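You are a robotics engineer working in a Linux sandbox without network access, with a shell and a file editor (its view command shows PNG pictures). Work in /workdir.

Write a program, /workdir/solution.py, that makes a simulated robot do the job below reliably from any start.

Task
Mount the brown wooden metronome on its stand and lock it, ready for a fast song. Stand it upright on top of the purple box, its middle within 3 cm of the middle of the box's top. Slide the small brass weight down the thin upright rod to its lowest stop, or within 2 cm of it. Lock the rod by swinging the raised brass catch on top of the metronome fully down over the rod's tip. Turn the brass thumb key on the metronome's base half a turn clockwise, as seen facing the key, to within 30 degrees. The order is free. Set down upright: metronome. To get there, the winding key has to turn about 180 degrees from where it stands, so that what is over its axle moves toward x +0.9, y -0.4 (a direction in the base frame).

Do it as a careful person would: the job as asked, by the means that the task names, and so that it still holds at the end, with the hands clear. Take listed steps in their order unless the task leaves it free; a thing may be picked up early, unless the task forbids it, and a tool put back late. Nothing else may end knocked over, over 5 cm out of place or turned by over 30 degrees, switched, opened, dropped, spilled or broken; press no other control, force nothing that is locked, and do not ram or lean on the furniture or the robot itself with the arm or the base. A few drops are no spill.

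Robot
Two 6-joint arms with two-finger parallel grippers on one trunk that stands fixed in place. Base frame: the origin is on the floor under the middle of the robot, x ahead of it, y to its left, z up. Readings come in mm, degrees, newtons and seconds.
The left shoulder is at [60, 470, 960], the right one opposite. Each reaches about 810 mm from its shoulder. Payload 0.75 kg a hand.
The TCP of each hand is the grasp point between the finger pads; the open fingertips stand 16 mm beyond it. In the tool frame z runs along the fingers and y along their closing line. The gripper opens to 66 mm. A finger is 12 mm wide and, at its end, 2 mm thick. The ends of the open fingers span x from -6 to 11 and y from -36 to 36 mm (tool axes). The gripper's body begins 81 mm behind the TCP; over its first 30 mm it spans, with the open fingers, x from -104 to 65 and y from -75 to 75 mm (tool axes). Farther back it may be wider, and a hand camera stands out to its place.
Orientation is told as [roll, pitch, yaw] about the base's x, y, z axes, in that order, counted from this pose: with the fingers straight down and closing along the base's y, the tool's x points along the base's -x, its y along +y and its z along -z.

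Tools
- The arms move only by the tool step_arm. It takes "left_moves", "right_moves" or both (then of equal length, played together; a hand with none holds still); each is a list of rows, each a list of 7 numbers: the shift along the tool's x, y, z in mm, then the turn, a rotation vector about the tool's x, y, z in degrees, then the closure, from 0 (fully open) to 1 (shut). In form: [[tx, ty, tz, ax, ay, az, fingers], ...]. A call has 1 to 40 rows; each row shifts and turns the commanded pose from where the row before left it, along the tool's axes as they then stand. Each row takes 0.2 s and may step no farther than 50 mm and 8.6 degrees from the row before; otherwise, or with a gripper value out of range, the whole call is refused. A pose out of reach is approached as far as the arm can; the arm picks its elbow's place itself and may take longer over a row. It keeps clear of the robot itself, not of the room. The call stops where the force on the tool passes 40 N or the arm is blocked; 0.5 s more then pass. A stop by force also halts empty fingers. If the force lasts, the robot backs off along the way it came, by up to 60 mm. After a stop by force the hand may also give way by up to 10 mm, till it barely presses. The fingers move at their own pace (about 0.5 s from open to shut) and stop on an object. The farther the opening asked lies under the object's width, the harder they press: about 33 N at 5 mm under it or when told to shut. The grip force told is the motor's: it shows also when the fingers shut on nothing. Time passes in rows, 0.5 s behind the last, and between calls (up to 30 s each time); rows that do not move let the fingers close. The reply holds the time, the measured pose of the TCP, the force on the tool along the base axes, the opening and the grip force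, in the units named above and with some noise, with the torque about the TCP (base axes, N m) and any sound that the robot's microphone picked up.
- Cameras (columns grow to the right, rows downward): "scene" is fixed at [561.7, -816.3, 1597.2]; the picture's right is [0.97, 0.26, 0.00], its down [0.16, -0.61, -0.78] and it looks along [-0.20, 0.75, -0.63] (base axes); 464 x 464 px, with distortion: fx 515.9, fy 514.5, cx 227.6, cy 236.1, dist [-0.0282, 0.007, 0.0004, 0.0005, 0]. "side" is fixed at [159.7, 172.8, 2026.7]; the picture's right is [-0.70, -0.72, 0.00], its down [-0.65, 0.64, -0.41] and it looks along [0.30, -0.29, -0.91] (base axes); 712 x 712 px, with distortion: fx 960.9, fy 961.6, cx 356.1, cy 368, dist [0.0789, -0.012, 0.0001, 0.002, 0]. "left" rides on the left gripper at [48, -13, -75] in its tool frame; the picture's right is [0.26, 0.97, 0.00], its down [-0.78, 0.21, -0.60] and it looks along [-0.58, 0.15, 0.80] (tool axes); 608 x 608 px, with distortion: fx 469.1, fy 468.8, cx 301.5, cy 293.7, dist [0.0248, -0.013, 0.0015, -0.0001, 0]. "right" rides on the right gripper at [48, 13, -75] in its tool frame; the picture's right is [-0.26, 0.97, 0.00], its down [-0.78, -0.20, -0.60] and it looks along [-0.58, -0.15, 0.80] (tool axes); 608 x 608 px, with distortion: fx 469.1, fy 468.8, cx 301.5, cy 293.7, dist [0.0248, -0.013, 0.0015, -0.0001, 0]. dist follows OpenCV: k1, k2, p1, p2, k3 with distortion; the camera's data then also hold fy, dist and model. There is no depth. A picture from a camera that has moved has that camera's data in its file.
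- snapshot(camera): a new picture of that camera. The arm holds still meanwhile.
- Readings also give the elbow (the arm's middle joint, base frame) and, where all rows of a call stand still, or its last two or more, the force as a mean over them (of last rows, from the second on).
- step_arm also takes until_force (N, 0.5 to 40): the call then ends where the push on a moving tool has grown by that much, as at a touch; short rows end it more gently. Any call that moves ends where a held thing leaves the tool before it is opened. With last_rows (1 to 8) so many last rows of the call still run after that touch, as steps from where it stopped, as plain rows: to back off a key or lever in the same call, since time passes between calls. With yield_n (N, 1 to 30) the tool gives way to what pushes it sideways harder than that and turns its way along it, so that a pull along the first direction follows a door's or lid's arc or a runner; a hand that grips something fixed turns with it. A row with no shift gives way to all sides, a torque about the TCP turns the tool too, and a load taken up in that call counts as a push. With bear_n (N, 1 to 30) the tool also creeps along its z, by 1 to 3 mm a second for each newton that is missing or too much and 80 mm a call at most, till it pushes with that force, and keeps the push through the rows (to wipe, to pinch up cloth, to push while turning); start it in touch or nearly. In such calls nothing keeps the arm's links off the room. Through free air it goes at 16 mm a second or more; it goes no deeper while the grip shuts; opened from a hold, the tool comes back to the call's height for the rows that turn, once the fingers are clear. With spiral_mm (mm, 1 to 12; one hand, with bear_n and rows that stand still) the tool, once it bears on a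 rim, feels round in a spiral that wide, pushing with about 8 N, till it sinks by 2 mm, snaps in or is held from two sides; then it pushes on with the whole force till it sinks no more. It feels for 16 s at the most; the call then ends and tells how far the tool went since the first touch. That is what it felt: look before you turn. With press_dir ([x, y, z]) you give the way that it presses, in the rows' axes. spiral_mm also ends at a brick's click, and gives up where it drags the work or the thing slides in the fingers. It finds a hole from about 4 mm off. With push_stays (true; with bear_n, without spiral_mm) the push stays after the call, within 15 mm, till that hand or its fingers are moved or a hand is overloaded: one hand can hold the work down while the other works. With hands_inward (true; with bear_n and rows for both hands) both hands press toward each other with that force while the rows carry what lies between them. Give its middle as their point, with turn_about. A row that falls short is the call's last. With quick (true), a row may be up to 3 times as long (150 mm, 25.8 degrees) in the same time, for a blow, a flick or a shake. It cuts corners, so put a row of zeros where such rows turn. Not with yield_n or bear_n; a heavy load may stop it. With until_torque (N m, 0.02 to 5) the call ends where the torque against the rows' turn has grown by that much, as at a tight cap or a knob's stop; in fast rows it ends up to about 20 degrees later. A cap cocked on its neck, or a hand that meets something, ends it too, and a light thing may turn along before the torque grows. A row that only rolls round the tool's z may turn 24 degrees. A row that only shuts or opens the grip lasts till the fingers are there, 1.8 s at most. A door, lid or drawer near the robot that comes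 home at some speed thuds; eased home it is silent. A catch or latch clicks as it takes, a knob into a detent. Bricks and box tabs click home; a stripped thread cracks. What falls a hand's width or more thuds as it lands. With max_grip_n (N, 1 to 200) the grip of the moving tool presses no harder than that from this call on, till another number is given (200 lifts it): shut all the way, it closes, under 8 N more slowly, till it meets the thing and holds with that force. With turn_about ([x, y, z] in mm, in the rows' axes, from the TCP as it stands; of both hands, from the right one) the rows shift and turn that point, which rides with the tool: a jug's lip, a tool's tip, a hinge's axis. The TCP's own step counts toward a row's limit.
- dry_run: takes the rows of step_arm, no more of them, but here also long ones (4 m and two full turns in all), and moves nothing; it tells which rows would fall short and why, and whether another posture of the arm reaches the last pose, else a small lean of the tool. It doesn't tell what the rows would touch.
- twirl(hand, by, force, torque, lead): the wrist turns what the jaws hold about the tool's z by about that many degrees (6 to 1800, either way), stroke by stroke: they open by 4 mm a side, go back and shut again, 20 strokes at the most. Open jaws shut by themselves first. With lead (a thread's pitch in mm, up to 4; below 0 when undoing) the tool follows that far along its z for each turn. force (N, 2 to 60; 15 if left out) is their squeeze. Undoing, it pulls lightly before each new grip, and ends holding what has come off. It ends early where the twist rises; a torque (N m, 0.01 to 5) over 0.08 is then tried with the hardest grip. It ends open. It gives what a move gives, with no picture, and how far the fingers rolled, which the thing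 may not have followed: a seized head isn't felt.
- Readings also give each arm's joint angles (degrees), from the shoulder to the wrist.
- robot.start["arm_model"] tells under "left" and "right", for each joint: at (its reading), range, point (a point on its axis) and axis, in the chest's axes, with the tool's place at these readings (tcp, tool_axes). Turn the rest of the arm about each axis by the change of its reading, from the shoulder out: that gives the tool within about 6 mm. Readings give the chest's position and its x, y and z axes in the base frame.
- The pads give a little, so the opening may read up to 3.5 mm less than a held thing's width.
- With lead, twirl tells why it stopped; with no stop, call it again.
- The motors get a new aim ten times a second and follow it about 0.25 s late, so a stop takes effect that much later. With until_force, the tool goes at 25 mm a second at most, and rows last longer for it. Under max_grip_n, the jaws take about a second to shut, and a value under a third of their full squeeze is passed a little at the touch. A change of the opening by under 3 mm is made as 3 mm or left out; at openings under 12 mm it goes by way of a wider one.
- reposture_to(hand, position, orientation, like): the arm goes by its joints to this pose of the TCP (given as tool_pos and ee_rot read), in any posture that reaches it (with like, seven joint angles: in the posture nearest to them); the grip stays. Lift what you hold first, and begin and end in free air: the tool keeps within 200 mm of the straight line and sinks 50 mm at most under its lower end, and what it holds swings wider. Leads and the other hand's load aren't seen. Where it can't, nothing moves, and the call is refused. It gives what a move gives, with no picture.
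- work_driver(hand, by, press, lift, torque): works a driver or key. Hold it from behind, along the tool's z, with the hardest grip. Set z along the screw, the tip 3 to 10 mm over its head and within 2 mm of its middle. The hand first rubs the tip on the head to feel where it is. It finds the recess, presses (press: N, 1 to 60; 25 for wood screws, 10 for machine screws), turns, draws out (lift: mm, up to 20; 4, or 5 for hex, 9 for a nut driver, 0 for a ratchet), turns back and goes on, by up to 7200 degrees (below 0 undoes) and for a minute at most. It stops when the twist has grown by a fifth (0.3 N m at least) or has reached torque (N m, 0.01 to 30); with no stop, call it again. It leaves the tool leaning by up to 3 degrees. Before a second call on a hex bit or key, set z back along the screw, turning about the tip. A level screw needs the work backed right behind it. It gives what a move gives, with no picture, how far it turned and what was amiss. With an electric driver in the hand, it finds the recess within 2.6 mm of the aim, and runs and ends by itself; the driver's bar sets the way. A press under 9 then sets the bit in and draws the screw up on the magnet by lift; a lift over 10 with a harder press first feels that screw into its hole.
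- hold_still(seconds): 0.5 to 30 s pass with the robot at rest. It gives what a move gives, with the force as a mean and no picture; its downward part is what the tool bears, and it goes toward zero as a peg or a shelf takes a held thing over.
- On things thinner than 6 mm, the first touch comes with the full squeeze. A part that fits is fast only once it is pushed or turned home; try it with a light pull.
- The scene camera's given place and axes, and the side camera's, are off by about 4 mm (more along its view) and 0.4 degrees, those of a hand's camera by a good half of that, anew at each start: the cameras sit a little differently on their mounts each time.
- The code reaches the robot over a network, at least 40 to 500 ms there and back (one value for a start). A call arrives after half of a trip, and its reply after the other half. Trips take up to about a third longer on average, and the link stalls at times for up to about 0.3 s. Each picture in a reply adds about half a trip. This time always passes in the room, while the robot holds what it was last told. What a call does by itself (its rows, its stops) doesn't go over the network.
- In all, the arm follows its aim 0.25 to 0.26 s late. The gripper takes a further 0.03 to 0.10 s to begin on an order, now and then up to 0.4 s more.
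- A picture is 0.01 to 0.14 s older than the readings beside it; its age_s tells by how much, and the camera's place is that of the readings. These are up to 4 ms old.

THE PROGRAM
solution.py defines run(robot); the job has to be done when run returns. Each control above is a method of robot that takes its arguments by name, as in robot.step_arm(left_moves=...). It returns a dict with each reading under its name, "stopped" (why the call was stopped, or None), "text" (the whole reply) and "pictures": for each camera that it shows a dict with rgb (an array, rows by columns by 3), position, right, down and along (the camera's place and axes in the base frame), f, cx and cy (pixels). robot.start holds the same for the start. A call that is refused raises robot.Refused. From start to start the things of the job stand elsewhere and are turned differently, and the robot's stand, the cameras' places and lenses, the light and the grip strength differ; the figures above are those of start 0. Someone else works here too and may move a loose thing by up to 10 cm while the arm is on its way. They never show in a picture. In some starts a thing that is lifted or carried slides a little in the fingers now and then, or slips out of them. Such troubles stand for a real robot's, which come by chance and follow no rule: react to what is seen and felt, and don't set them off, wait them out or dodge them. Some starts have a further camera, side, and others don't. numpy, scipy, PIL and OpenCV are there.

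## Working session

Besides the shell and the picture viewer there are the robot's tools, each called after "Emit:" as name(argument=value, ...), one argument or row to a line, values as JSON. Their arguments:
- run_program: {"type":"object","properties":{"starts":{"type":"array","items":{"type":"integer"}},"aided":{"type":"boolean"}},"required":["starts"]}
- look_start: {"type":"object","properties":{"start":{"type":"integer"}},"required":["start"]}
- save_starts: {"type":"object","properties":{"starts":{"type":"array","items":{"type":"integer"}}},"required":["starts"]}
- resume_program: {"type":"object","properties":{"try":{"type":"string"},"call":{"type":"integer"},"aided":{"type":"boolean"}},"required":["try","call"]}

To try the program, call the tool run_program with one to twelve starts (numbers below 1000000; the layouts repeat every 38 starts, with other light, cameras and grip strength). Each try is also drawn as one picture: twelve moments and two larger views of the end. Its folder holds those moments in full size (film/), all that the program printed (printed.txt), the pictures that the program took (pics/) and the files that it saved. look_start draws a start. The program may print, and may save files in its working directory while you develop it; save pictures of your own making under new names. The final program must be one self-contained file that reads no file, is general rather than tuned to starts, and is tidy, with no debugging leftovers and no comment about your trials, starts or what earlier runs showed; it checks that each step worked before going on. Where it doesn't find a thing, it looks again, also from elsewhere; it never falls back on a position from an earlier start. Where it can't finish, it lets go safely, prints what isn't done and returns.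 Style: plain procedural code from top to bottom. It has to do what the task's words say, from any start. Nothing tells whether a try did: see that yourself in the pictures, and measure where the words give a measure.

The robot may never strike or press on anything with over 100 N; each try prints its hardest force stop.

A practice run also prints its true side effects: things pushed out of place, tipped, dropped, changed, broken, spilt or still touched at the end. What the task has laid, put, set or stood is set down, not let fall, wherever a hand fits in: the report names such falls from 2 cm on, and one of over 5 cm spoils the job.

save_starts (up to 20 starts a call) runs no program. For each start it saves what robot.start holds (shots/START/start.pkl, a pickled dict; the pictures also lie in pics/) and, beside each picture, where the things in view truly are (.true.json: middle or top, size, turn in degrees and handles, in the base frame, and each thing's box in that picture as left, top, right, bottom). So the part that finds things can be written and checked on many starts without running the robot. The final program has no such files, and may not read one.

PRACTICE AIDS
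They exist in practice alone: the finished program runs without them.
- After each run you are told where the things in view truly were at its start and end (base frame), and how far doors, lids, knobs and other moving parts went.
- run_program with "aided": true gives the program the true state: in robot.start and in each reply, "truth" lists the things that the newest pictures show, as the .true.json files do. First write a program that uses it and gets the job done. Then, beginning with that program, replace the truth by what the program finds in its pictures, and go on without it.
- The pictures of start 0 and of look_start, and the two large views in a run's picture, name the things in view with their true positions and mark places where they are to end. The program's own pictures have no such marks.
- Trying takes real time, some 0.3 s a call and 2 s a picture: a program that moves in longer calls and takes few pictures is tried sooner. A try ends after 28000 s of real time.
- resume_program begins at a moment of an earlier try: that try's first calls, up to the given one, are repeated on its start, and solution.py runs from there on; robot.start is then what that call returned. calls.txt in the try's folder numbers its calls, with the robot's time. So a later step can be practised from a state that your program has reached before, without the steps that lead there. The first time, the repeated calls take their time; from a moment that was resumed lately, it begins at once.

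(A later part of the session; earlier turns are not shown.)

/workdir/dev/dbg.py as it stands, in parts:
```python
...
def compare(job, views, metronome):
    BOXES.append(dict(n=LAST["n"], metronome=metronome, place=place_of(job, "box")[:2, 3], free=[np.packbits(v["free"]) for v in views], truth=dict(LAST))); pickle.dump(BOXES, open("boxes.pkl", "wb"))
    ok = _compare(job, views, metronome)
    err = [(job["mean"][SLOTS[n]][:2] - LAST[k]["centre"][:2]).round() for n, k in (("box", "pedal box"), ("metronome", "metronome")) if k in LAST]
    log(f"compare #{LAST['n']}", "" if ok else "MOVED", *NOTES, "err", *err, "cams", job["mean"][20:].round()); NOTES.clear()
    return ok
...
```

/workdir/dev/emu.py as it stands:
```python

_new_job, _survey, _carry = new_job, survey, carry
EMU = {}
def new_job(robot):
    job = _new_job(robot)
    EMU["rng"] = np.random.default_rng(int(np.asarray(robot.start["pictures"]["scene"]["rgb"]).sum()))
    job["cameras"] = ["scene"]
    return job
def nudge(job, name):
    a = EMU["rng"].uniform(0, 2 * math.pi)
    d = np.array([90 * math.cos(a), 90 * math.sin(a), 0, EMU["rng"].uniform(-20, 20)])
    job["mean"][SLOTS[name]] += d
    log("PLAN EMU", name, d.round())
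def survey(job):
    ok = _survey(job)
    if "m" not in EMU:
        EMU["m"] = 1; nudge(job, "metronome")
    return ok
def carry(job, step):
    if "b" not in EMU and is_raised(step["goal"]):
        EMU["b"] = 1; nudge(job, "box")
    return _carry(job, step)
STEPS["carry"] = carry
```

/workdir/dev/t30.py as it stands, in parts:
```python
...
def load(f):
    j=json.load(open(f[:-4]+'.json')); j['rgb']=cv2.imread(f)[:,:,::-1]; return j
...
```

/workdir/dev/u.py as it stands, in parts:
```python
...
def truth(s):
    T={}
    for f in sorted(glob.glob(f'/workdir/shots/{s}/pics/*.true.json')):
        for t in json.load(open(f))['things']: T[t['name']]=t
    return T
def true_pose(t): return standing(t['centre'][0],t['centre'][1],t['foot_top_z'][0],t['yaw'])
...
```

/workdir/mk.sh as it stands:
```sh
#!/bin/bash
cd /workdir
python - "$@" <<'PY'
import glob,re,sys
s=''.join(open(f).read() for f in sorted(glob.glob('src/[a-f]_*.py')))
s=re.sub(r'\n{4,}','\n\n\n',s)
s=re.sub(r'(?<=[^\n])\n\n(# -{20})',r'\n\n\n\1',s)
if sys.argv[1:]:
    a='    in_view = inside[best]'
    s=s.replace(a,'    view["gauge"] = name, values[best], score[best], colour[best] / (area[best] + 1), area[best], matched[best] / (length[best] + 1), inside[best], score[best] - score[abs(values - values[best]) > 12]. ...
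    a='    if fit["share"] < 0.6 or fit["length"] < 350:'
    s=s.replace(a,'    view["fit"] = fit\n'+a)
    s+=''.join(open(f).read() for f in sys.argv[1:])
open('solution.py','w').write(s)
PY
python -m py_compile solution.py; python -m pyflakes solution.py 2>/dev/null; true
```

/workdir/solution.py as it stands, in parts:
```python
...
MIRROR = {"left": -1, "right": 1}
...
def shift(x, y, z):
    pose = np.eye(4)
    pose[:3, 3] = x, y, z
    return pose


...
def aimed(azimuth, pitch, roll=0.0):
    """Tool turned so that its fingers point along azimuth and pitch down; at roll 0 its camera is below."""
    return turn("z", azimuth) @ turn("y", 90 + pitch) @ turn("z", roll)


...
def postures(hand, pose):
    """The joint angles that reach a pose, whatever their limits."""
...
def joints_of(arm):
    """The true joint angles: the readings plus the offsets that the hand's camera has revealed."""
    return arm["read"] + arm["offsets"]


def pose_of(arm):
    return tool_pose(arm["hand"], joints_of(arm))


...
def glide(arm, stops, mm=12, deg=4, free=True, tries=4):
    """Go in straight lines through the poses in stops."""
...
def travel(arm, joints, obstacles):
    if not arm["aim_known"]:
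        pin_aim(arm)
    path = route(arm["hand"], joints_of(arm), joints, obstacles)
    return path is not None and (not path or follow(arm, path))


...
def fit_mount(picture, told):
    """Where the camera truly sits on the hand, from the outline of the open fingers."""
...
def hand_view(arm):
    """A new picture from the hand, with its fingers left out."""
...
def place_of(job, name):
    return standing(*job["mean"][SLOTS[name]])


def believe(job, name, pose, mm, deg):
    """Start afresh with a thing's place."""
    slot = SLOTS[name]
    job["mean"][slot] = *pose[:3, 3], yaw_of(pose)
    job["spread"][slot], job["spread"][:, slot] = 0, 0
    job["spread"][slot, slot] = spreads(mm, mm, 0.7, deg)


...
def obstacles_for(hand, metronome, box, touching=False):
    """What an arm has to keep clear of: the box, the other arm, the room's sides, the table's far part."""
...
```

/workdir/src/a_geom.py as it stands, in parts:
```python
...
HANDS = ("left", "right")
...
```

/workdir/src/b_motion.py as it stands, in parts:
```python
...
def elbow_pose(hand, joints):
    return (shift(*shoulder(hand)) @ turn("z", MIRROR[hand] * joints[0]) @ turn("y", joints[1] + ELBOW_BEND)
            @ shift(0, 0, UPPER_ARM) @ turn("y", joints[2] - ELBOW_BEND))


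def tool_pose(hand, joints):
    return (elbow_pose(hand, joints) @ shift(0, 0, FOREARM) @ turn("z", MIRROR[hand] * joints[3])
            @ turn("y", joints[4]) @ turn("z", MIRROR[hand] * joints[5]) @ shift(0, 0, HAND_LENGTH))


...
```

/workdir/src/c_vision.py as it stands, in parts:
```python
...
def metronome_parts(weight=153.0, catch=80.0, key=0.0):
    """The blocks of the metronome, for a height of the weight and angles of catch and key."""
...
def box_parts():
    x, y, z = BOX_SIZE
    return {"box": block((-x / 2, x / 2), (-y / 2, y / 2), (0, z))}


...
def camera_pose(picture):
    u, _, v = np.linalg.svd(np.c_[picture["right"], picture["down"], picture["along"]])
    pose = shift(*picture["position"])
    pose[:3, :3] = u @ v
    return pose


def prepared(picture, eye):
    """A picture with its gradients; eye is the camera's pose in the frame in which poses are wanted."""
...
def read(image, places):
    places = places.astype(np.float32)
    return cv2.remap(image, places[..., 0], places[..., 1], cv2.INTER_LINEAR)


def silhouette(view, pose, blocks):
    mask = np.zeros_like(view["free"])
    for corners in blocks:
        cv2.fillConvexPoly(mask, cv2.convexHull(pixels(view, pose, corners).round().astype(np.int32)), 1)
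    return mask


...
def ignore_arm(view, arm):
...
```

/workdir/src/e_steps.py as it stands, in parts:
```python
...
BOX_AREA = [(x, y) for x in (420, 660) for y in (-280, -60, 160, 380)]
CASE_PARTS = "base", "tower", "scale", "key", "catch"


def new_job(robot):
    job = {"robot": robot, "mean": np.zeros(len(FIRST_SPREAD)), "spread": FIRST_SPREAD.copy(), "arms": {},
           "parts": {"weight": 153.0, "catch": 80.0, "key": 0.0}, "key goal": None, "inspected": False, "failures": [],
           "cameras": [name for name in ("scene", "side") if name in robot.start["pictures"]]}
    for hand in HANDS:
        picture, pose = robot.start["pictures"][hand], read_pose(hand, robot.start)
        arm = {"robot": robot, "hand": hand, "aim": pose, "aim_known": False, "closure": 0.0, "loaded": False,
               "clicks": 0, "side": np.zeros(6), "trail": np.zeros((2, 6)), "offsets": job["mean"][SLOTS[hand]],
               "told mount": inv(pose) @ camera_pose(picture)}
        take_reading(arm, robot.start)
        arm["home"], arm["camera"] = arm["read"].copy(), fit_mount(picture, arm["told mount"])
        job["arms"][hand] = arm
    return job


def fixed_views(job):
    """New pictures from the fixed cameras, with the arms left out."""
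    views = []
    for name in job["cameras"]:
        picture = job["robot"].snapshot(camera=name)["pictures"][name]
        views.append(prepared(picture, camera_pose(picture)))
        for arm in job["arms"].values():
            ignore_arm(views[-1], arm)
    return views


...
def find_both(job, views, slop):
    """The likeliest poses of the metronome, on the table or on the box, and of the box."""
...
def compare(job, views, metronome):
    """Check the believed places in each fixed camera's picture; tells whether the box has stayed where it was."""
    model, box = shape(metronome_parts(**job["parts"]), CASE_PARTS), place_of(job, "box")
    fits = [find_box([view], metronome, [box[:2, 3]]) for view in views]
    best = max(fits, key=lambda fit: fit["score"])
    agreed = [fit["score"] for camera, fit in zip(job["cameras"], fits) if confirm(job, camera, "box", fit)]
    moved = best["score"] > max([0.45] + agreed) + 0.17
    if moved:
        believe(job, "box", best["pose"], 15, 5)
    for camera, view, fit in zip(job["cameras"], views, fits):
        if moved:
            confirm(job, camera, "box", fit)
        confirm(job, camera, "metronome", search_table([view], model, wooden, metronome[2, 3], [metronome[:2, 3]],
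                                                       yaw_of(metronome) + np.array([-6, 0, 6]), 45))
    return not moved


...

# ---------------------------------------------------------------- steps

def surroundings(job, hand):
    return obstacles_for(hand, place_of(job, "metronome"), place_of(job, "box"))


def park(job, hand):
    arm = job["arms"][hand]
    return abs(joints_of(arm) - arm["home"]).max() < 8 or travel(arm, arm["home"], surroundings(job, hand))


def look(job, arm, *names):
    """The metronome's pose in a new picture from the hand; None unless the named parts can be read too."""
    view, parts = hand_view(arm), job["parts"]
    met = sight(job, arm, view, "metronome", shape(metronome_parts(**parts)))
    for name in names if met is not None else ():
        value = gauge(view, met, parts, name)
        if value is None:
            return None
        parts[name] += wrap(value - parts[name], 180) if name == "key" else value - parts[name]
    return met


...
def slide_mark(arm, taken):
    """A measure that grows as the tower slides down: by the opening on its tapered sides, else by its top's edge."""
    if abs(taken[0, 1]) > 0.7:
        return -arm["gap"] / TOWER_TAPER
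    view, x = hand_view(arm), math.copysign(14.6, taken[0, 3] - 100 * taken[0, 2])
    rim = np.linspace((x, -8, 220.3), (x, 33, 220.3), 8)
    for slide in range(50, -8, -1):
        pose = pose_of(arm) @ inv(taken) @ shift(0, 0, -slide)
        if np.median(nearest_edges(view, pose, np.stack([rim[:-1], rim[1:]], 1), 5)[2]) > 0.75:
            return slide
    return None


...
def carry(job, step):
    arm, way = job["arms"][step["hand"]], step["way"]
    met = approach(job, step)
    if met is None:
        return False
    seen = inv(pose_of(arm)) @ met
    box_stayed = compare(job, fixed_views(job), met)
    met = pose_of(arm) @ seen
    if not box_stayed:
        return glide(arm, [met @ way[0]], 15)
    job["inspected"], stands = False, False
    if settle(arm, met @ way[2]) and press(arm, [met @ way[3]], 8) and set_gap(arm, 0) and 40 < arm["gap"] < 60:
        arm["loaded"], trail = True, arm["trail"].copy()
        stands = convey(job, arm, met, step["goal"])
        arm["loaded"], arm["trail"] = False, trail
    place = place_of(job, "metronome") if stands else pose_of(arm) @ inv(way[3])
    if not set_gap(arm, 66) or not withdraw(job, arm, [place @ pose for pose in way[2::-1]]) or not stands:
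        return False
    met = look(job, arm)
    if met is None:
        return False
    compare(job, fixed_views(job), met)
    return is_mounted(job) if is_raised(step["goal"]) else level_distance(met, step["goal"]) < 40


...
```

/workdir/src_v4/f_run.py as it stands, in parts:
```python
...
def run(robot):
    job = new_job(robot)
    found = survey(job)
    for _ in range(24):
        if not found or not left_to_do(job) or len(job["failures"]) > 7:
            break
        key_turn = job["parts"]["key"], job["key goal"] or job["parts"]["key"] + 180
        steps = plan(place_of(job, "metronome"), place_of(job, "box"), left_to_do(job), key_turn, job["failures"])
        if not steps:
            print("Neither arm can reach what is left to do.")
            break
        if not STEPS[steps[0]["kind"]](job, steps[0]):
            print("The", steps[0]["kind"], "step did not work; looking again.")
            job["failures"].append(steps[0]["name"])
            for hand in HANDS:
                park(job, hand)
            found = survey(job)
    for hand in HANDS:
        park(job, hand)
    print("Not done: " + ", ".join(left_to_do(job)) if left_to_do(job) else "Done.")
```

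View /workdir/pics/t.png

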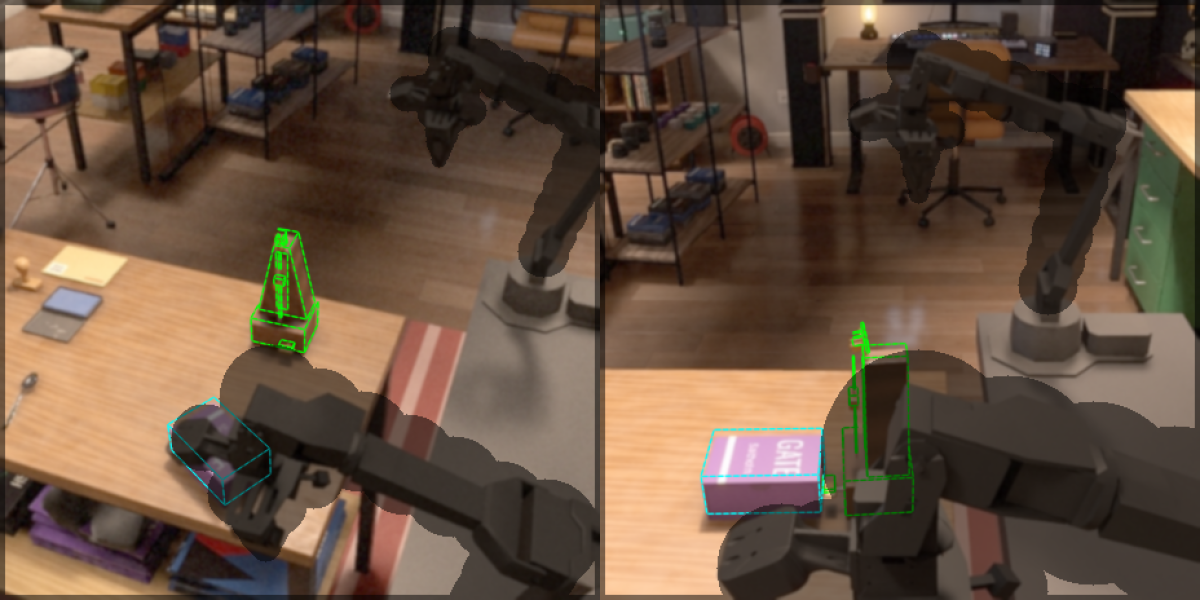

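```bash
cd /workdir/dev; cat > t44.py <<'EOF'
exec(open('u.py').read())
S=sorted(int(d) for d in os.listdir('/workdir/shots'))
D=[]
for s in S:
    st=pickle.load(open(f'/workdir/shots/{s}/start.pkl','rb')); T=truth(s)
    D.append((s,{c:prepared(st['pictures'][c],camera_pose(st['pictures'][c])) for c in ('scene','side')},T,np.delete(st['left_joint angles'],2)))
np.set_printoptions(suppress=True,linewidth=200)
P=np.array([d[1]['scene']['eye'][:3,3] for d in D]); print(np.percentile(P[:,0],[0,10,50,90,100]),np.percentile(abs(P[:,1]),[0,10,50,90,100]),np.percentile(P[:,2],[0,10,50,90,100]))
print(np.ptp([d[3] for d in D],axis=0),D[0][3])
for q in ([0,-19,91,0,109,0],[0,-45,115,0,109,0],[0,-60,130,0,100,0],[0,-65,145,0,80,0],[0,-65,115,0,110,0],[-25,-50,130,0,100,0]):
    q=np.array(q,float); out=[]
    for c in ('scene','side'):
        hid=[]
        for s,V,T,_ in D:
            v=dict(V[c],free=np.ones_like(V[c]['free']))
            for h in HANDS: ignore_arm(v,{'hand':h,'read':q,'offsets':np.zeros(6)})
            for k,parts in (('metronome',metronome_parts()),('pedal box',box_parts())):
                m=silhouette(v,true_pose(T[k]),parts.values())>0
                hid.append(1-v['free'][m].mean())
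        hid=np.array(hid); out+=[c,(hid>.05).sum(),(hid>.3).sum(),hid.max().round(2)]
    print(q,tool_pose('left',q)[:3,3].round(),elbow_pose('left',q)[:3,3].round(),*out)
EOF
python t44.py
```

```text
[-577.6   -86.96  810.35 1125.43 1945.6 ] [  14.5   135.11  557.5   922.28 1350.2 ] [1597.2  1622.54 1807.65 1997.16 2179.1 ]
[0.3 0.2 0.2 0.2 0.2 0.5] [  0.  -19.3  90.8   0.  108.8  -0.2]
[  0. -19.  91.   0. 109.   0.] [ 301.  470. 1156.] [  19.  470. 1263.] scene 5 2 0.95 side 0 0 0.0
[  0. -45. 115.   0. 109.   0.] [ 176.  470. 1117.] [-110.  470. 1215.] scene 1 0 0.09 side 0 0 0.0
[  0. -60. 130.   0. 100.   0.] [ 147.  470. 1068.] [-170.  470. 1162.] scene 0 0 0.01 side 0 0 0.0
[  0. -65. 145.   0.  80.   0.] [ 177.  470. 1005.] [-187.  470. 1141.] scene 0 0 0.0 side 0 0 0.0
[  0. -65. 115.   0. 110.   0.] [ 112.  470. 1146.] [-187.  470. 1141.] scene 1 0 0.27 side 0 0 0.0
[-25. -50. 130.   0. 100.   0.] [ 154.  514. 1051.] [-113.  389. 1199.] scene 1 0 0.09 side 0 0 0.0
```

```bash
cd /workdir; grep -h SURVEY runs/0{16,17,18,19,2}*/log.txt | awk '{print $2,$4}' | sort | uniq -c | tr '\n' ';'; echo; grep -h SURVEY runs/0{16,17,18,19,2}*/log.txt | grep -E "SURVEY 2|box 0\.[0-6]|metronome 0\.[0-6]" | sed -e 's/\[ */[/g; s/  */ /g; s/\.\]/]/g; s/\. / /g; s/ w=.*//' | cut -c1-170
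```

```text
      3 0.2 0.53;      1 0.2 0.54;      4 0.2 0.55;      3 0.2 0.56;      2 0.2 0.57;      1 0.2 0.63;      2 0.2 0.74;      1 0.2 0.75;      1 0.2 0.76;      2 0.2 0.79;      1 0.2 0.80;      3 0.2 0.81;      9 0.2 0.82;      7 0.2 0.83;      5 0.2 0.84;      8 0.2 0.85;     15 0.2 0.86;      9 0.2 0.87;     12 0.2 0.88;      4 0.2 0.89;      1 2 0.39;      2 2 0.45;      1 2 0.46;      1 2 0.64;      2 2 0.71;
SURVEY 0.2 metronome 0.63 [348 -20 880] 96 box 0.78 [501 -10 880] 93 | M [353 -22 993] y96 t0 B [502 -12]
SURVEY 0.2 metronome 0.53 [282 27 880] -164 box 0.95 [445 82 880] 77 | M [278 104 923] y19 t92 B [440 76]
SURVEY 0.2 metronome 0.56 [281 29 880] -162 box 0.95 [445 82 880] 77 | M [278 104 923] y19 t92 B [440 76]
SURVEY 0.2 metronome 0.56 [296 39 880] -161 box 0.92 [443 82 880] 77 | M [278 104 923] y19 t92 B [440 76]
SURVEY 0.2 metronome 0.56 [297 39 880] -161 box 0.92 [443 81 880] 77 | M [278 104 923] y19 t92 B [440 76]
SURVEY 0.2 metronome 0.54 [281 27 880] -163 box 0.95 [445 82 880] 77 | M [278 104 923] y19 t92 B [440 76]
SURVEY 0.2 metronome 0.57 [297 39 880] -161 box 0.92 [443 82 880] 77 | M [278 104 923] y19 t92 B [440 76]
SURVEY 0.2 metronome 0.55 [297 38 880] -161 box 0.92 [443 82 880] 77 | M [278 104 923] y19 t92 B [440 76]
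SURVEY 0.2 metronome 0.55 [298 39 880] -161 box 0.91 [442 82 880] 77 | M [278 104 923] y19 t92 B [440 76]
SURVEY 0.2 metronome 0.55 [297 39 880] -161 box 0.92 [442 82 880] 77 | M [278 104 923] y19 t92 B [440 76]
SURVEY 0.2 metronome 0.57 [297 39 880] -161 box 0.91 [443 82 880] 77 | M [278 104 923] y19 t92 B [440 76]
SURVEY 0.2 metronome 0.55 [297 38 880] -161 box 0.92 [442 82 880] 77 | M [278 104 923] y19 t92 B [440 76]
SURVEY 0.2 metronome 0.53 [297 38 880] -162 box 0.92 [443 82 880] 77 | M [278 104 923] y19 t92 B [440 76]
SURVEY 2 metronome 0.45 [876 319 880] 2 box 0.17 [420 66 880] 86 | M [278 104 923] y19 t92 B [440 76]
SURVEY 2 metronome 0.45 [780 137 880] 41 box 0.35 [443 94 880] 77 | M [278 104 923] y19 t92 B [440 76]
SURVEY 0.2 metronome 0.53 [281 28 880] -163 box 0.95 [445 82 880] 77 | M [278 104 923] y19 t92 B [440 76]
SURVEY 2 metronome 0.64 [826 -399 880] -52 box 0.35 [418 90 880] 76 | M [278 104 923] y19 t92 B [440 76]
SURVEY 0.2 metronome 0.88 [391 -121 880] -118 box 0.67 [427 100 880] 43 | M [384 -115 993] y-116 t0 B [431 95]
SURVEY 0.2 metronome 0.88 [391 -121 880] -118 box 0.67 [427 100 880] 43 | M [384 -115 993] y-116 t0 B [431 95]
SURVEY 0.2 metronome 0.86 [408 -22 880] -92 box 0.51 [451 115 880] 48 | M [398 -14 993] y-92 t0 B [434 116]
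SURVEY 0.2 metronome 0.84 [408 -23 880] -94 box 0.01 [614 339 880] 88 | M [398 -14 993] y-92 t0 B [434 116]
SURVEY 2 metronome 0.46 [556 334 880] 93 box 0.56 [483 101 880] 53 | M [398 -14 993] y-92 t0 B [434 116]
SURVEY 0.2 metronome 0.82 [457 10 880] -102 box 0.50 [628 -11 880] 20 | M [459 6 993] y-99 t0 B [625 -15]
SURVEY 0.2 metronome 0.82 [459 12 880] -96 box 0.00 [558 411 880] 89 | M [459 6 993] y-99 t0 B [625 -15]
SURVEY 2 metronome 0.71 [450 -12 880] -99 box 0.57 [583 -18 880] 109 | M [459 6 993] y-99 t0 B [625 -15]
SURVEY 0.2 metronome 0.83 [458 10 880] -102 box 0.49 [628 -11 880] 20 | M [459 6 993] y-99 t0 B [625 -15]
SURVEY 0.2 metronome 0.83 [460 11 880] -96 box 0.01 [543 387 880] 59 | M [459 6 993] y-99 t0 B [625 -15]
SURVEY 2 metronome 0.71 [451 -14 880] -99 box 0.55 [582 -17 880] 110 | M [459 6 993] y-99 t0 B [625 -15]
SURVEY 2 metronome 0.39 [643 31 945] -46 box 0.74 [621 -44 880] 20 | M [459 6 993] y-99 t0 B [625 -15]
SURVEY 0.2 metronome 0.74 [420 6 880] -85 box 0.55 [624 2 880] 25 | M [417 3 993] y-85 t0 B [625 -15]grep: runs/019*/log.txt: No such file or directory
grep: runs/019*/log.txt: No such file or directory
```

```bash
cd /workdir; cp -r src src_v5; python - <<'EOF'
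import re
p='src/e_steps.py'; s=open(p).read()
def rep(a,b):
    global s
    assert s.count(a)==1,a
    s=s.replace(a,b)
rep('''CASE_PARTS = "base", "tower", "scale", "key", "catch"
''','''CASE_PARTS = "base", "tower", "scale", "key", "catch"
LEAST_SCORE = {"metronome": 0.6, "box": 0.45}
DRAWN_BACK = np.array([0.0, -50, 120, 0, 105, 0])
''')
rep('''"key goal": None, "inspected": False, "failures": [],
           "cameras": [name for name in ("scene", "side") if name in robot.start["pictures"]]}''',
'''"key goal": None, "inspected": False, "failures": [],
           "box doubted": False, "cameras": [name for name in ("scene", "side") if name in robot.start["pictures"]]}''')
rep('''        arm["home"], arm["camera"] = arm["read"].copy(), fit_mount(picture, arm["told mount"])
''','''        arm["camera"] = fit_mount(picture, arm["told mount"])
''')
rep('''def fixed_views(job):''','''def surroundings(job, hand):
    return obstacles_for(hand, place_of(job, "metronome"), place_of(job, "box"))


def park(job, hand):
    """Draw an arm back, out of the other's way and of the cameras' view."""
    arm = job["arms"][hand]
    return abs(joints_of(arm) - DRAWN_BACK).max() < 8 or travel(arm, DRAWN_BACK, surroundings(job, hand))


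def fixed_views(job):''')
a=s.index('def surroundings(job, hand):',s.index('# ---------------------------------------------------------------- steps')); b=s.index('def look(job, arm, *names):')
s=s[:a]+s[b:]
rep('''"""Check the believed places in each fixed camera's picture; tells whether the box has stayed where it was."""''',
    '''"""Check the believed places in each fixed camera's picture; tells whether the box is there, moved or unseen."""''')
rep('''    return not moved
''','''    return "moved" if moved else "there" if agreed else "unseen"
''')
a=s.index('def survey(job):'); b=s.index('# ---------------------------------------------------------------- steps')
s=s[:a]+'''def survey(job):
    """Find both things with the fixed cameras; failing that, look from the hands as well."""
    for hand in HANDS:
        park(job, hand)
    fixed = fixed_views(job)
    found = {name: fit for name, fit in find_both(job, fixed, 0.2).items() if fit["score"] > LEAST_SCORE[name]}
    for azimuth, hand in itertools.product((25, 65), HANDS):
        arm, pose = job["arms"][hand], shift(290, -270 * MIRROR[hand], 1290) @ aimed(azimuth * MIRROR[hand], 70)
        if len(found) < 2 and travel(arm, postures(hand, pose)[0], []):
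            fits = find_both(job, [hand_view(arm)], 2)
            found = {**{name: fit for name, fit in fits.items() if fit["score"] > 0.66}, **found}
            travel(arm, DRAWN_BACK, [])
    if len(found) < 2:
        print("Not found:", ", ".join(name for name in LEAST_SCORE if name not in found))
        return False
    for name, fit in found.items():
        believe(job, name, fit["pose"], 30, 6)
    compare(job, fixed, place_of(job, "metronome"))
    return True


'''+s[b:]
rep("5)[2]) > 0.75:","5)[2]) > 0.92:")
rep('''    box_stayed = compare(job, fixed_views(job), met)
    met = pose_of(arm) @ seen
    if not box_stayed:
        return glide(arm, [met @ way[0]], 15)
''','''    box = compare(job, fixed_views(job), met)
    met = pose_of(arm) @ seen
    job["box doubted"] = box == "unseen" and not job["box doubted"]
    if box == "moved" or job["box doubted"]:
        return glide(arm, [met @ way[0]], 15) and survey(job)
''')
rep('''def carry(job, step):
''','''def carry(job, step):
    """Take the metronome to the step's goal, unless the box first has to be looked for with the arm out of the way."""
''')
open(p,'w').write(s)
p='src/f_run.py'; s=open(p).read()
rep('''            for hand in HANDS:
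                park(job, hand)
            found = survey(job)''','''            found = survey(job)''')
open(p,'w').write(s)
p='dev/dbg.py'; s=open(p).read()
rep('''"" if ok else "MOVED"''','''"" if ok == "there" else ok.upper()''')
open(p,'w').write(s)
EOF
grep -n '"home"' src/*; ./mk.sh; awk 'length>120' solution.py; ./mk.sh dev/dbg.py dev/emu.py; cat dev/sm.py
```

```text
import sys,glob,re,numpy as np,os
for d in sorted(glob.glob('/workdir/runs/'+sys.argv[1]),key=lambda d:(d.split('_')[0],int(d.split('start')[-1]))):
    L=open(d+'/log.txt').read().split('\n'); ev=[]; pm=pb=None; n=sl=0; held=was=False
    for l in L:
        m=re.match(r'\s+#(\d+)',l)
        if m: n=m[1]
        m=re.search(r'M \[(.*?)\] y(\S+) t(\S+) B \[(.*?)\]',l)
        g=re.search(r'gap=(\S+)',l)
        if g: was=held; held=25<float(g[1])<60
        if m:
            M=np.array(m[1].split(),int); B=np.array(m[4].split(),int)
            if pm is not None and not held and not was and np.abs(M-pm).max()>6: ev.append(f'#{n}M{M-pm}')
            if pb is not None and np.abs(B-pb).max()>5: ev.append(f'#{n}B{B-pb}')
            pm,pb=M,B
        if 'STOP' in l: ev.append(f'#{n}'+('left' if 'left the' in l else 'stop'))
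        if 'thud' in l: ev.append(f'#{n}thud')
        if 'FAILED' in l: ev.append(f'#{n}sight'+l.split()[2])
        if l.startswith('gauge') and 'None' in l.split()[2]: ev.append(f'#{n}g:'+l.split()[1])
        if 'MOVED' in l: ev.append(f'#{n}MOVED')
        if l.startswith('set_down') and (abs(float(l.split()[-1]))>5 or 'False' in l): ev.append(f'#{n}dz'+l.split()[-1]+'F'*('False' in l))
        if l.startswith('held') and (abs(float(l.split()[3])-sl)>4 or 'False' in l or 'mark None' in l): sl=float(l.split()[3]); ev.append(f'#{n}sl'+l.split()[3]+'F'*('False' in l)+'N'*('mark None' in l))
        if l.startswith('set_down'): sl=0
        if l.startswith('SURVEY') and n: ev.append('S')
        if 'Error' in l: ev.append(l[:60])
    e=[l for l in L if l.startswith('END')]; end=''
    if e and pm is not None: end=f"off {np.linalg.norm(pm[:2]-pb):.0f} z{pm[2]} "+re.search(r' t\d+',e[0])[0]+e[0][e[0].index(' w='):]
    print(os.path.basename(d).replace('start',''),f'L{int(d.split("start")[-1])%38}',n,end,'|',re.sub(r'\s+',' ',' '.join(ev[:22])))
```

```bash
cd /workdir; grep -l "SURVEY.*box 0.5" runs/029*/log.txt
```

```text
runs/029_start224/log.txt
runs/029_start230/log.txt
```

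Emit:
run_program(
  starts=[77777,33,224,230,227,232,233,234],
  aided=true,
)

```text
start 77777: the program ran to its end; ended at 252 s after 106 calls; force stops 0; side effects: none; picture: runs/031_start77777/film.png
truly, at the start (base frame, mm): metronome middle [515.0, -126.0, 993.0], turned -178.0 degrees; pedal box middle [502.0, 219.0, 912.0], turned 61.0 degrees; metronome weight middle [514.0, -98.0, 1033.0], slid to 45.0 (shut 0.0, open 90.0); metronome catch middle [514.0, -110.0, 1119.0], turned to 80.0 degrees (shut 0.0, open 80.0); winding key middle [488.0, -65.0, 910.0], turned to -0.0 degrees (shut 0.0, open 360.0)
truly, at the end (base frame, mm): metronome middle [503.0, 213.0, 1057.0], turned -99.0 degrees; pedal box middle [502.0, 219.0, 912.0], turned 61.0 degrees; metronome weight middle [476.0, 217.0, 1053.0], slid to -0.0 (shut 0.0, open 90.0); metronome catch middle [477.0, 217.0, 1164.0], turned to -0.0 degrees (shut 0.0, open 80.0); winding key middle [438.0, 198.0, 975.0], turned to 179.3 degrees (shut 0.0, open 360.0); metronome pendulum middle [477.0, 216.0, 1083.0], turned to 0.4 degrees (shut -28.0, open 28.0)
truly, parts that move: metronome weight slides from 0 (shut) to 90 (open) mm: 45 at the start, -0 to 45 on the way, -0 at the end; metronome catch turns from 0 (shut) to 80 (open) degrees: 80 at the start, -0 to 80 on the way, -0 at the end; winding key turns from 0 (shut) to 360 (open) degrees: -0 at the start, -0 to 179.3 on the way, 179.3 at the end; metronome pendulum turns from -28 (shut) to 28 (open) degrees: 0 at the start, -0.1 to 0.4 on the way, 0.4 at the end
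The catch step did not work; looking again.
Done.

start 33: the program ran to its end; ended at 248 s after 101 calls; force stops 0; side effects: none; picture: runs/031_start33/film.png
truly, at the start (base frame, mm): metronome middle [353.0, -22.0, 993.0], turned 96.0 degrees; pedal box middle [502.0, -12.0, 912.0], turned 93.0 degrees; metronome weight middle [381.0, -19.0, 1033.0], slid to 45.0 (shut 0.0, open 90.0); metronome catch middle [369.0, -20.0, 1119.0], turned to 80.0 degrees (shut 0.0, open 80.0); winding key middle [412.0, 9.0, 910.0], turned to -0.0 degrees (shut 0.0, open 360.0)
truly, at the end (base frame, mm): metronome middle [507.0, -19.0, 1057.0], turned -176.0 degrees; pedal box middle [502.0, -12.0, 912.0], turned 93.0 degrees; metronome weight middle [504.0, 9.0, 1053.0], slid to -0.0 (shut 0.0, open 90.0); metronome catch middle [505.0, 8.0, 1164.0], turned to -0.0 degrees (shut 0.0, open 80.0); winding key middle [477.0, 41.0, 975.0], turned to 179.7 degrees (shut 0.0, open 360.0)
truly, parts that move: metronome weight slides from 0 (shut) to 90 (open) mm: 45 at the start, -0 to 45 on the way, -0 at the end; metronome catch turns from 0 (shut) to 80 (open) degrees: 80 at the start, -0 to 80 on the way, -0 at the end; winding key turns from 0 (shut) to 360 (open) degrees: -0 at the start, -0 to 179.7 on the way, 179.7 at the end; metronome pendulum turns from -28 (shut) to 28 (open) degrees: 0 at the start, -0.4 to 0.4 on the way, 0.4 at the end
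The catch step did not work; looking again.
Done.

start 224: the program ran to its end; ended at 197 s after 81 calls; force stops 0; side effects: none; picture: runs/031_start224/film.png
truly, at the start (base frame, mm): metronome middle [384.0, -115.0, 993.0], turned -116.0 degrees; pedal box middle [431.0, 95.0, 912.0], turned 43.0 degrees; metronome weight middle [359.0, -103.0, 1033.0], slid to 45.0 (shut 0.0, open 90.0); metronome catch middle [369.0, -108.0, 1119.0], turned to 80.0 degrees (shut 0.0, open 80.0); winding key middle [317.0, -110.0, 910.0], turned to -0.0 degrees (shut 0.0, open 360.0); metronome pendulum middle [360.0, -103.0, 1018.0], turned to 0.0 degrees (shut -28.0, open 28.0)
truly, at the end (base frame, mm): metronome middle [425.0, 108.0, 1057.0], turned -42.0 degrees; pedal box middle [431.0, 95.0, 912.0], turned 43.0 degrees; metronome weight middle [407.0, 87.0, 1053.0], slid to -0.0 (shut 0.0, open 90.0); metronome catch middle [407.0, 88.0, 1164.0], turned to -0.0 degrees (shut 0.0, open 80.0); winding key middle [402.0, 45.0, 975.0], turned to 184.4 degrees (shut 0.0, open 360.0); metronome pendulum middle [408.0, 88.0, 1083.0], turned to 0.4 degrees (shut -28.0, open 28.0)
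truly, parts that move: metronome weight slides from 0 (shut) to 90 (open) mm: 45 at the start, -0 to 45 on the way, -0 at the end; metronome catch turns from 0 (shut) to 80 (open) degrees: 80 at the start, -0 to 80 on the way, -0 at the end; winding key turns from 0 (shut) to 360 (open) degrees: -0 at the start, -0 to 184.4 on the way, 184.4 at the end; metronome pendulum turns from -28 (shut) to 28 (open) degrees: 0 at the start, 0 to 0.4 on the way, 0.4 at the end
The catch step did not work; looking again.
Done.

start 230: the program ran to its end; ended at 180 s after 77 calls; force stops 3, the hardest at 40 N; side effects: none; picture: runs/031_start230/film.png
truly, at the start (base frame, mm): metronome middle [459.0, 6.0, 993.0], turned -99.0 degrees; pedal box middle [625.0, -15.0, 912.0], turned 19.0 degrees; metronome weight middle [431.0, 10.0, 1033.0], slid to 45.0 (shut 0.0, open 90.0); metronome catch middle [443.0, 9.0, 1119.0], turned to 80.0 degrees (shut 0.0, open 80.0); winding key middle [394.0, -9.0, 910.0], turned to -0.0 degrees (shut 0.0, open 360.0)
truly, at the end (base frame, mm): metronome middle [630.0, -22.0, 1057.0], turned -115.0 degrees; pedal box middle [625.0, -15.0, 912.0], turned 19.0 degrees; metronome weight middle [604.0, -11.0, 1053.0], slid to -0.0 (shut 0.0, open 90.0); metronome catch middle [605.0, -11.0, 1164.0], turned to -0.0 degrees (shut 0.0, open 80.0); winding key middle [563.0, -19.0, 975.0], turned to 174.2 degrees (shut 0.0, open 360.0)
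truly, parts that move: metronome weight slides from 0 (shut) to 90 (open) mm: 45 at the start, -0 to 45 on the way, -0 at the end; metronome catch turns from 0 (shut) to 80 (open) degrees: 80 at the start, -0 to 80 on the way, -0 at the end; winding key turns from 0 (shut) to 360 (open) degrees: -0 at the start, -3 to 174.2 on the way, 174.2 at the end; metronome pendulum turns from -28 (shut) to 28 (open) degrees: 0 at the start, -0.4 to 0.4 on the way, 0.4 at the end
The catch step did not work; looking again.
Done.

start 227: the program ran to its end; ended at 208 s after 85 calls; force stops 0; side effects: none; picture: runs/031_start227/film.png
truly, at the start (base frame, mm): metronome middle [372.0, -130.0, 993.0], turned 164.0 degrees; pedal box middle [587.0, -52.0, 912.0], turned 138.0 degrees; metronome weight middle [380.0, -103.0, 1033.0], slid to 45.0 (shut 0.0, open 90.0); metronome catch middle [377.0, -114.0, 1119.0], turned to 80.0 degrees (shut 0.0, open 80.0); winding key middle [365.0, -63.0, 910.0], turned to -0.0 degrees (shut 0.0, open 360.0); metronome pendulum middle [380.0, -104.0, 1018.0], turned to 0.0 degrees (shut -28.0, open 28.0)
truly, at the end (base frame, mm): metronome middle [588.0, -55.0, 1057.0], turned -122.0 degrees; pedal box middle [587.0, -52.0, 912.0], turned 138.0 degrees; metronome weight middle [564.0, -41.0, 1053.0], slid to -0.0 (shut 0.0, open 90.0); metronome catch middle [565.0, -41.0, 1164.0], turned to -0.0 degrees (shut 0.0, open 80.0); winding key middle [522.0, -44.0, 975.0], turned to 180.0 degrees (shut 0.0, open 360.0)
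truly, parts that move: metronome weight slides from 0 (shut) to 90 (open) mm: 45 at the start, -0 to 45 on the way, -0 at the end; metronome catch turns from 0 (shut) to 80 (open) degrees: 80 at the start, -0 to 80 on the way, -0 at the end; winding key turns from 0 (shut) to 360 (open) degrees: -0 at the start, -0 to 180 on the way, 180 at the end; metronome pendulum turns from -28 (shut) to 28 (open) degrees: 0 at the start, -0.1 to 0.4 on the way, 0.4 at the end
The catch step did not work; looking again.
Done.

start 232: the program ran to its end; ended at 255 s after 99 calls; force stops 0; side effects: none; picture: runs/031_start232/film.png
truly, at the start (base frame, mm): metronome middle [396.0, -116.0, 993.0], turned -30.0 degrees; pedal box middle [571.0, 78.0, 912.0], turned -102.0 degrees; metronome weight middle [382.0, -140.0, 1033.0], slid to 45.0 (shut 0.0, open 90.0); metronome catch middle [388.0, -130.0, 1119.0], turned to 80.0 degrees (shut 0.0, open 80.0); winding key middle [386.0, -182.0, 910.0], turned to -0.0 degrees (shut 0.0, open 360.0); metronome pendulum middle [382.0, -139.0, 1018.0], turned to 0.0 degrees (shut -28.0, open 28.0)
truly, at the end (base frame, mm): metronome middle [572.0, 85.0, 1057.0], turned -102.0 degrees; pedal box middle [571.0, 78.0, 912.0], turned -102.0 degrees; metronome weight middle [545.0, 90.0, 1053.0], slid to -0.0 (shut 0.0, open 90.0); metronome catch middle [546.0, 90.0, 1164.0], turned to -0.0 degrees (shut 0.0, open 80.0); winding key middle [506.0, 73.0, 975.0], turned to 179.7 degrees (shut 0.0, open 360.0)
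truly, parts that move: metronome weight slides from 0 (shut) to 90 (open) mm: 45 at the start, -0 to 45 on the way, -0 at the end; metronome catch turns from 0 (shut) to 80 (open) degrees: 80 at the start, -0 to 80 on the way, -0 at the end; winding key turns from 0 (shut) to 360 (open) degrees: -0 at the start, -0 to 179.7 on the way, 179.7 at the end; metronome pendulum turns from -28 (shut) to 28 (open) degrees: 0 at the start, -0.4 to 0.4 on the way, 0.4 at the end
The catch step did not work; looking again.
Done.

start 233: the program ran to its end; ended at 285 s after 105 calls; force stops 3, the hardest at 40 N; side effects: none; picture: runs/031_start233/film.png
truly, at the start (base frame, mm): metronome middle [382.0, -125.0, 993.0], turned -108.0 degrees; pedal box middle [609.0, -24.0, 912.0], turned -67.0 degrees; metronome weight middle [355.0, -116.0, 1033.0], slid to 45.0 (shut 0.0, open 90.0); metronome catch middle [366.0, -120.0, 1119.0], turned to 80.0 degrees (shut 0.0, open 80.0); winding key middle [315.0, -130.0, 910.0], turned to -0.0 degrees (shut 0.0, open 360.0); metronome pendulum middle [356.0, -117.0, 1018.0], turned to 0.0 degrees (shut -28.0, open 28.0)
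truly, at the end (base frame, mm): metronome middle [614.0, -22.0, 1057.0], turned -76.0 degrees; pedal box middle [609.0, -24.0, 912.0], turned -67.0 degrees; metronome weight middle [587.0, -29.0, 1053.0], slid to -0.0 (shut 0.0, open 90.0); metronome catch middle [588.0, -29.0, 1164.0], turned to -0.0 degrees (shut 0.0, open 80.0); winding key middle [560.0, -61.0, 975.0], turned to 179.7 degrees (shut 0.0, open 360.0)
truly, parts that move: metronome weight slides from 0 (shut) to 90 (open) mm: 45 at the start, -0 to 45 on the way, -0 at the end; metronome catch turns from 0 (shut) to 80 (open) degrees: 80 at the start, -0 to 80 on the way, -0 at the end; winding key turns from 0 (shut) to 360 (open) degrees: -0 at the start, -0.2 to 179.7 on the way, 179.7 at the end; metronome pendulum turns from -28 (shut) to 28 (open) degrees: 0 at the start, -0.4 to 0.4 on the way, 0.4 at the end
The catch step did not work; looking again.
The carry step did not work; looking again.
Done.

start 234: the program ran to its end; ended at 240 s after 99 calls; force stops 0; side effects: none; picture: runs/031_start234/film.png
truly, at the start (base frame, mm): metronome middle [524.0, -205.0, 993.0], turned 81.0 degrees; pedal box middle [544.0, 77.0, 912.0], turned 13.0 degrees; metronome weight middle [552.0, -210.0, 1033.0], slid to 45.0 (shut 0.0, open 90.0); metronome catch middle [540.0, -208.0, 1119.0], turned to 80.0 degrees (shut 0.0, open 80.0); winding key middle [590.0, -191.0, 910.0], turned to -0.0 degrees (shut 0.0, open 360.0); metronome pendulum middle [551.0, -209.0, 1018.0], turned to 0.0 degrees (shut -28.0, open 28.0)
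truly, at the end (base frame, mm): metronome middle [552.0, 73.0, 1057.0], turned -161.0 degrees; pedal box middle [544.0, 77.0, 912.0], turned 13.0 degrees; metronome weight middle [542.0, 99.0, 1053.0], slid to -0.0 (shut 0.0, open 90.0); metronome catch middle [543.0, 98.0, 1164.0], turned to -0.0 degrees (shut 0.0, open 80.0); winding key middle [507.0, 123.0, 975.0], turned to 180.1 degrees (shut 0.0, open 360.0)
truly, parts that move: metronome weight slides from 0 (shut) to 90 (open) mm: 45 at the start, -0 to 45 on the way, -0 at the end; metronome catch turns from 0 (shut) to 80 (open) degrees: 80 at the start, -0 to 80 on the way, -0 at the end; winding key turns from 0 (shut) to 360 (open) degrees: -0 at the start, -0 to 180.1 on the way, 180.1 at the end; metronome pendulum turns from -28 (shut) to 28 (open) degrees: 0 at the start, -0.4 to 0.4 on the way, 0.4 at the end
The catch step did not work; looking again.
Done.
```

```bash
cd /workdir; python dev/sm.py '031*'; grep -H -E "SURVEY|UNSEEN|MOVED|EMU" runs/031*/log.txt | sed -e 's/runs.031_start//; s/.log.txt//; s/\[ */[/g; s/  */ /g; s/\.\]/]/g; s/\. / /g; s/ w=.*//' | cut -c1-140
```

```text
031_33 L33 101 off 9 z1057  t0 w=-0.0 c=-0.0 k=179.7 p=0.4 | S #7sight0.48/894 S #26MOVED S
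031_224 L34 81 off 14 z1057  t0 w=-0.0 c=-0.0 k=184.4 p=0.4 | S #7sight0.41/553 S #26MOVED S
031_227 L37 85 off 3 z1057  t0 w=-0.0 c=-0.0 k=180.0 p=0.4 | S #7sight0.36/621 S #26MOVED S
031_230 L2 77 off 9 z1057  t0 w=-0.0 c=-0.0 k=174.2 p=0.4 | S #7sight0.52/971 S #35stop #36stop #37stop
031_232 L4 99 off 7 z1057  t0 w=-0.0 c=-0.0 k=179.7 p=0.4 | S #7sight0.36/1044 S #27MOVED S #44dz8.8
031_233 L5 105 off 5 z1057  t0 w=-0.0 c=-0.0 k=179.7 p=0.4 | S #7sight0.37/591 S #27MOVED S #39left #39sl29.6 S #63stop #64stop #65stop
031_234 L6 99 off 9 z1057  t0 w=-0.0 c=-0.0 k=180.1 p=0.4 | S #7sight0.50/746 S #36dz-5.4 #47MOVED S
031_77777 L29 106 off 6 z1057  t0 w=-0.0 c=-0.0 k=179.3 p=0.4 | S #7sight0.30/551 S #32sl7.2 #49MOVED S #65sl4.4
224:SURVEY 0.2 metronome 0.89 [393 -123 880] -117 box 0.79 [441 86 880] 43 | M [384 -115 993] y-116 t0 B [431 95]
224:PLAN EMU metronome [-40 81 0 8]
224:SURVEY 0.2 metronome 0.89 [392 -123 880] -118 box 0.79 [441 86 880] 43 | M [384 -115 993] y-116 t0 B [431 95]
224:PLAN EMU box [28 86 0 13]
224:compare #26 MOVED scB0.77! scB0.77 scM0.90 err [6 -5] [5 -4] cams [3 -5 0 0]
224:SURVEY 0.2 metronome 0.90 [393 -123 880] -118 box 0.78 [440 86 880] 43 | M [384 -115 993] y-116 t0 B [431 95]
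224:compare #41 UNSEEN scB0.26! scM0.79 err [-3 12] [4 0] cams [3 -4 0 0]
224:compare #49 UNSEEN scB0.11! scM0.87 err [-3 12] [5 -1] cams [3 -4 0 0]
227:SURVEY 0.2 metronome 0.86 [382 -124 880] 163 box 0.82 [593 -50 880] 138 | M [372 -130 993] y164 t0 B [587 -52]
227:PLAN EMU metronome [27 -86 0 19]
227:SURVEY 0.2 metronome 0.86 [382 -124 880] 163 box 0.84 [594 -50 880] 139 | M [372 -130 993] y164 t0 B [587 -52]
227:PLAN EMU box [89 -16 0 19]
227:compare #26 MOVED scB0.82! scB0.82 scM0.87 err [3 -4] [3 -3] cams [4 6 0 0]
227:SURVEY 0.2 metronome 0.85 [382 -124 880] 163 box 0.82 [593 -50 880] 139 | M [372 -130 993] y164 t0 B [587 -52]
227:compare #51 UNSEEN scB0.22! scM0.81 err [4 -7] [6 -3] cams [4 7 0 0]
230:SURVEY 0.2 metronome 0.82 [457 10 880] -102 box 0.50 [628 -11 880] 20 | M [459 6 993] y-99 t0 B [625 -15]
230:PLAN EMU metronome [-82 37 0 -10]
230:SURVEY 0.2 metronome 0.82 [457 10 880] -101 box 0.48 [628 -11 880] 20 | M [459 6 993] y-99 t0 B [625 -15]
230:compare #9 UNSEEN scB0.48! scM0.83 err [3 4] [-2 5] cams [0 0 0 0]
230:PLAN EMU box [-41 -80 0 7]
230:compare #34 UNSEEN scB0.20! scM0.44! err [6 -8] [1 -3] cams [-3 6 0 0]
230:compare #45 UNSEEN scB0.34! scM0.88 err [6 -8] [2 -4] cams [-2 6 0 0]
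232:SURVEY 0.2 metronome 0.85 [402 -117 880] -29 box 0.95 [574 78 880] 77 | M [396 -116 993] y-30 t0 B [571 78]
232:PLAN EMU metronome [-15 89 0 -19]
232:SURVEY 0.2 metronome 0.84 [400 -117 880] -29 box 0.95 [574 78 880] 77 | M [396 -116 993] y-30 t0 B [571 78]
232:PLAN EMU box [-72 -54 0 -10]
232:compare #27 MOVED scB0.95! scB0.95 scM0.83 err [5 1] [8 -1] cams [-2 -1 0 0]
232:SURVEY 0.2 metronome 0.84 [402 -118 880] -29 box 0.95 [574 78 880] 77 | M [396 -116 993] y-30 t0 B [571 78]
233:SURVEY 0.2 metronome 0.83 [385 -131 880] -107 box 0.84 [612 -32 880] 113 | M [382 -125 993] y-108 t0 B [609 -24]
233:PLAN EMU metronome [-16 89 0 -1]
233:SURVEY 0.2 metronome 0.82 [385 -132 880] -107 box 0.84 [612 -32 880] 113 | M [382 -125 993] y-108 t0 B [609 -24]
233:PLAN EMU box [88 -17 0 -20]
233:compare #27 MOVED scB0.84! scB0.84 scM0.82 err [1 -4] [-0 1] cams [3 -6 0 0]
233:SURVEY 0.2 metronome 0.83 [385 -130 880] -107 box 0.84 [612 -32 880] 113 | M [382 -125 993] y-108 t0 B [609 -24]
233:SURVEY 0.2 metronome 0.83 [383 -128 880] -105 box 0.84 [612 -32 880] 113 | M [380 -124 993] y-106 t0 B [609 -24]
234:SURVEY 0.2 metronome 0.78 [527 -209 880] 79 box 0.88 [549 71 880] 13 | M [524 -205 993] y81 t0 B [544 77]
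234:PLAN EMU metronome [-62 -65 0 -5]
234:SURVEY 0.2 metronome 0.79 [530 -209 880] 83 box 0.87 [549 71 880] 12 | M [524 -205 993] y81 t0 B [544 77]
234:PLAN EMU box [42 80 0 4]
234:compare #47 MOVED scB0.87! scB0.87 scM0.81 err [3 -2] [1 1] cams [2 -4 0 0]
234:SURVEY 0.2 metronome 0.81 [436 -67 880] -175 box 0.87 [549 71 880] 13 | M [429 -62 993] y-174 t0 B [544 77]
33:SURVEY 0.2 metronome 0.85 [352 -10 880] 96 box 0.90 [499 1 880] 93 | M [353 -22 993] y96 t0 B [502 -12]
33:PLAN EMU metronome [86 28 0 9]
33:SURVEY 0.2 metronome 0.85 [352 -10 880] 96 box 0.90 [498 1 880] 93 | M [353 -22 993] y96 t0 B [502 -12]
33:PLAN EMU box [-10 -89 0 10]
33:compare #26 MOVED scB0.91! scB0.91 scM0.84 err [-1 10] [1 8] cams [-2 3 0 0]
33:SURVEY 0.2 metronome 0.86 [352 -10 880] 96 box 0.90 [499 1 880] 93 | M [353 -22 993] y96 t0 B [502 -12]
77777:SURVEY 0.2 metronome 0.85 [511 -111 880] -177 box 0.91 [497 228 880] 61 | M [515 -126 993] y-178 t0 B [502 219]
77777:PLAN EMU metronome [31 -85 0 14]
77777:SURVEY 0.2 metronome 0.85 [511 -111 880] -177 box 0.87 [497 229 880] 61 | M [515 -126 993] y-178 t0 B [502 219]
77777:PLAN EMU box [-2 90 0 14]
77777:compare #49 MOVED scB0.89! scB0.89 scM0.24! err [-2 -5] [-0 -2] cams [-3 16 0 0]
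77777:SURVEY 0.2 metronome 0.86 [419 26 880] -175 box 0.91 [497 228 880] 61 | M [421 12 993] y-176 t0 B [502 219]
```

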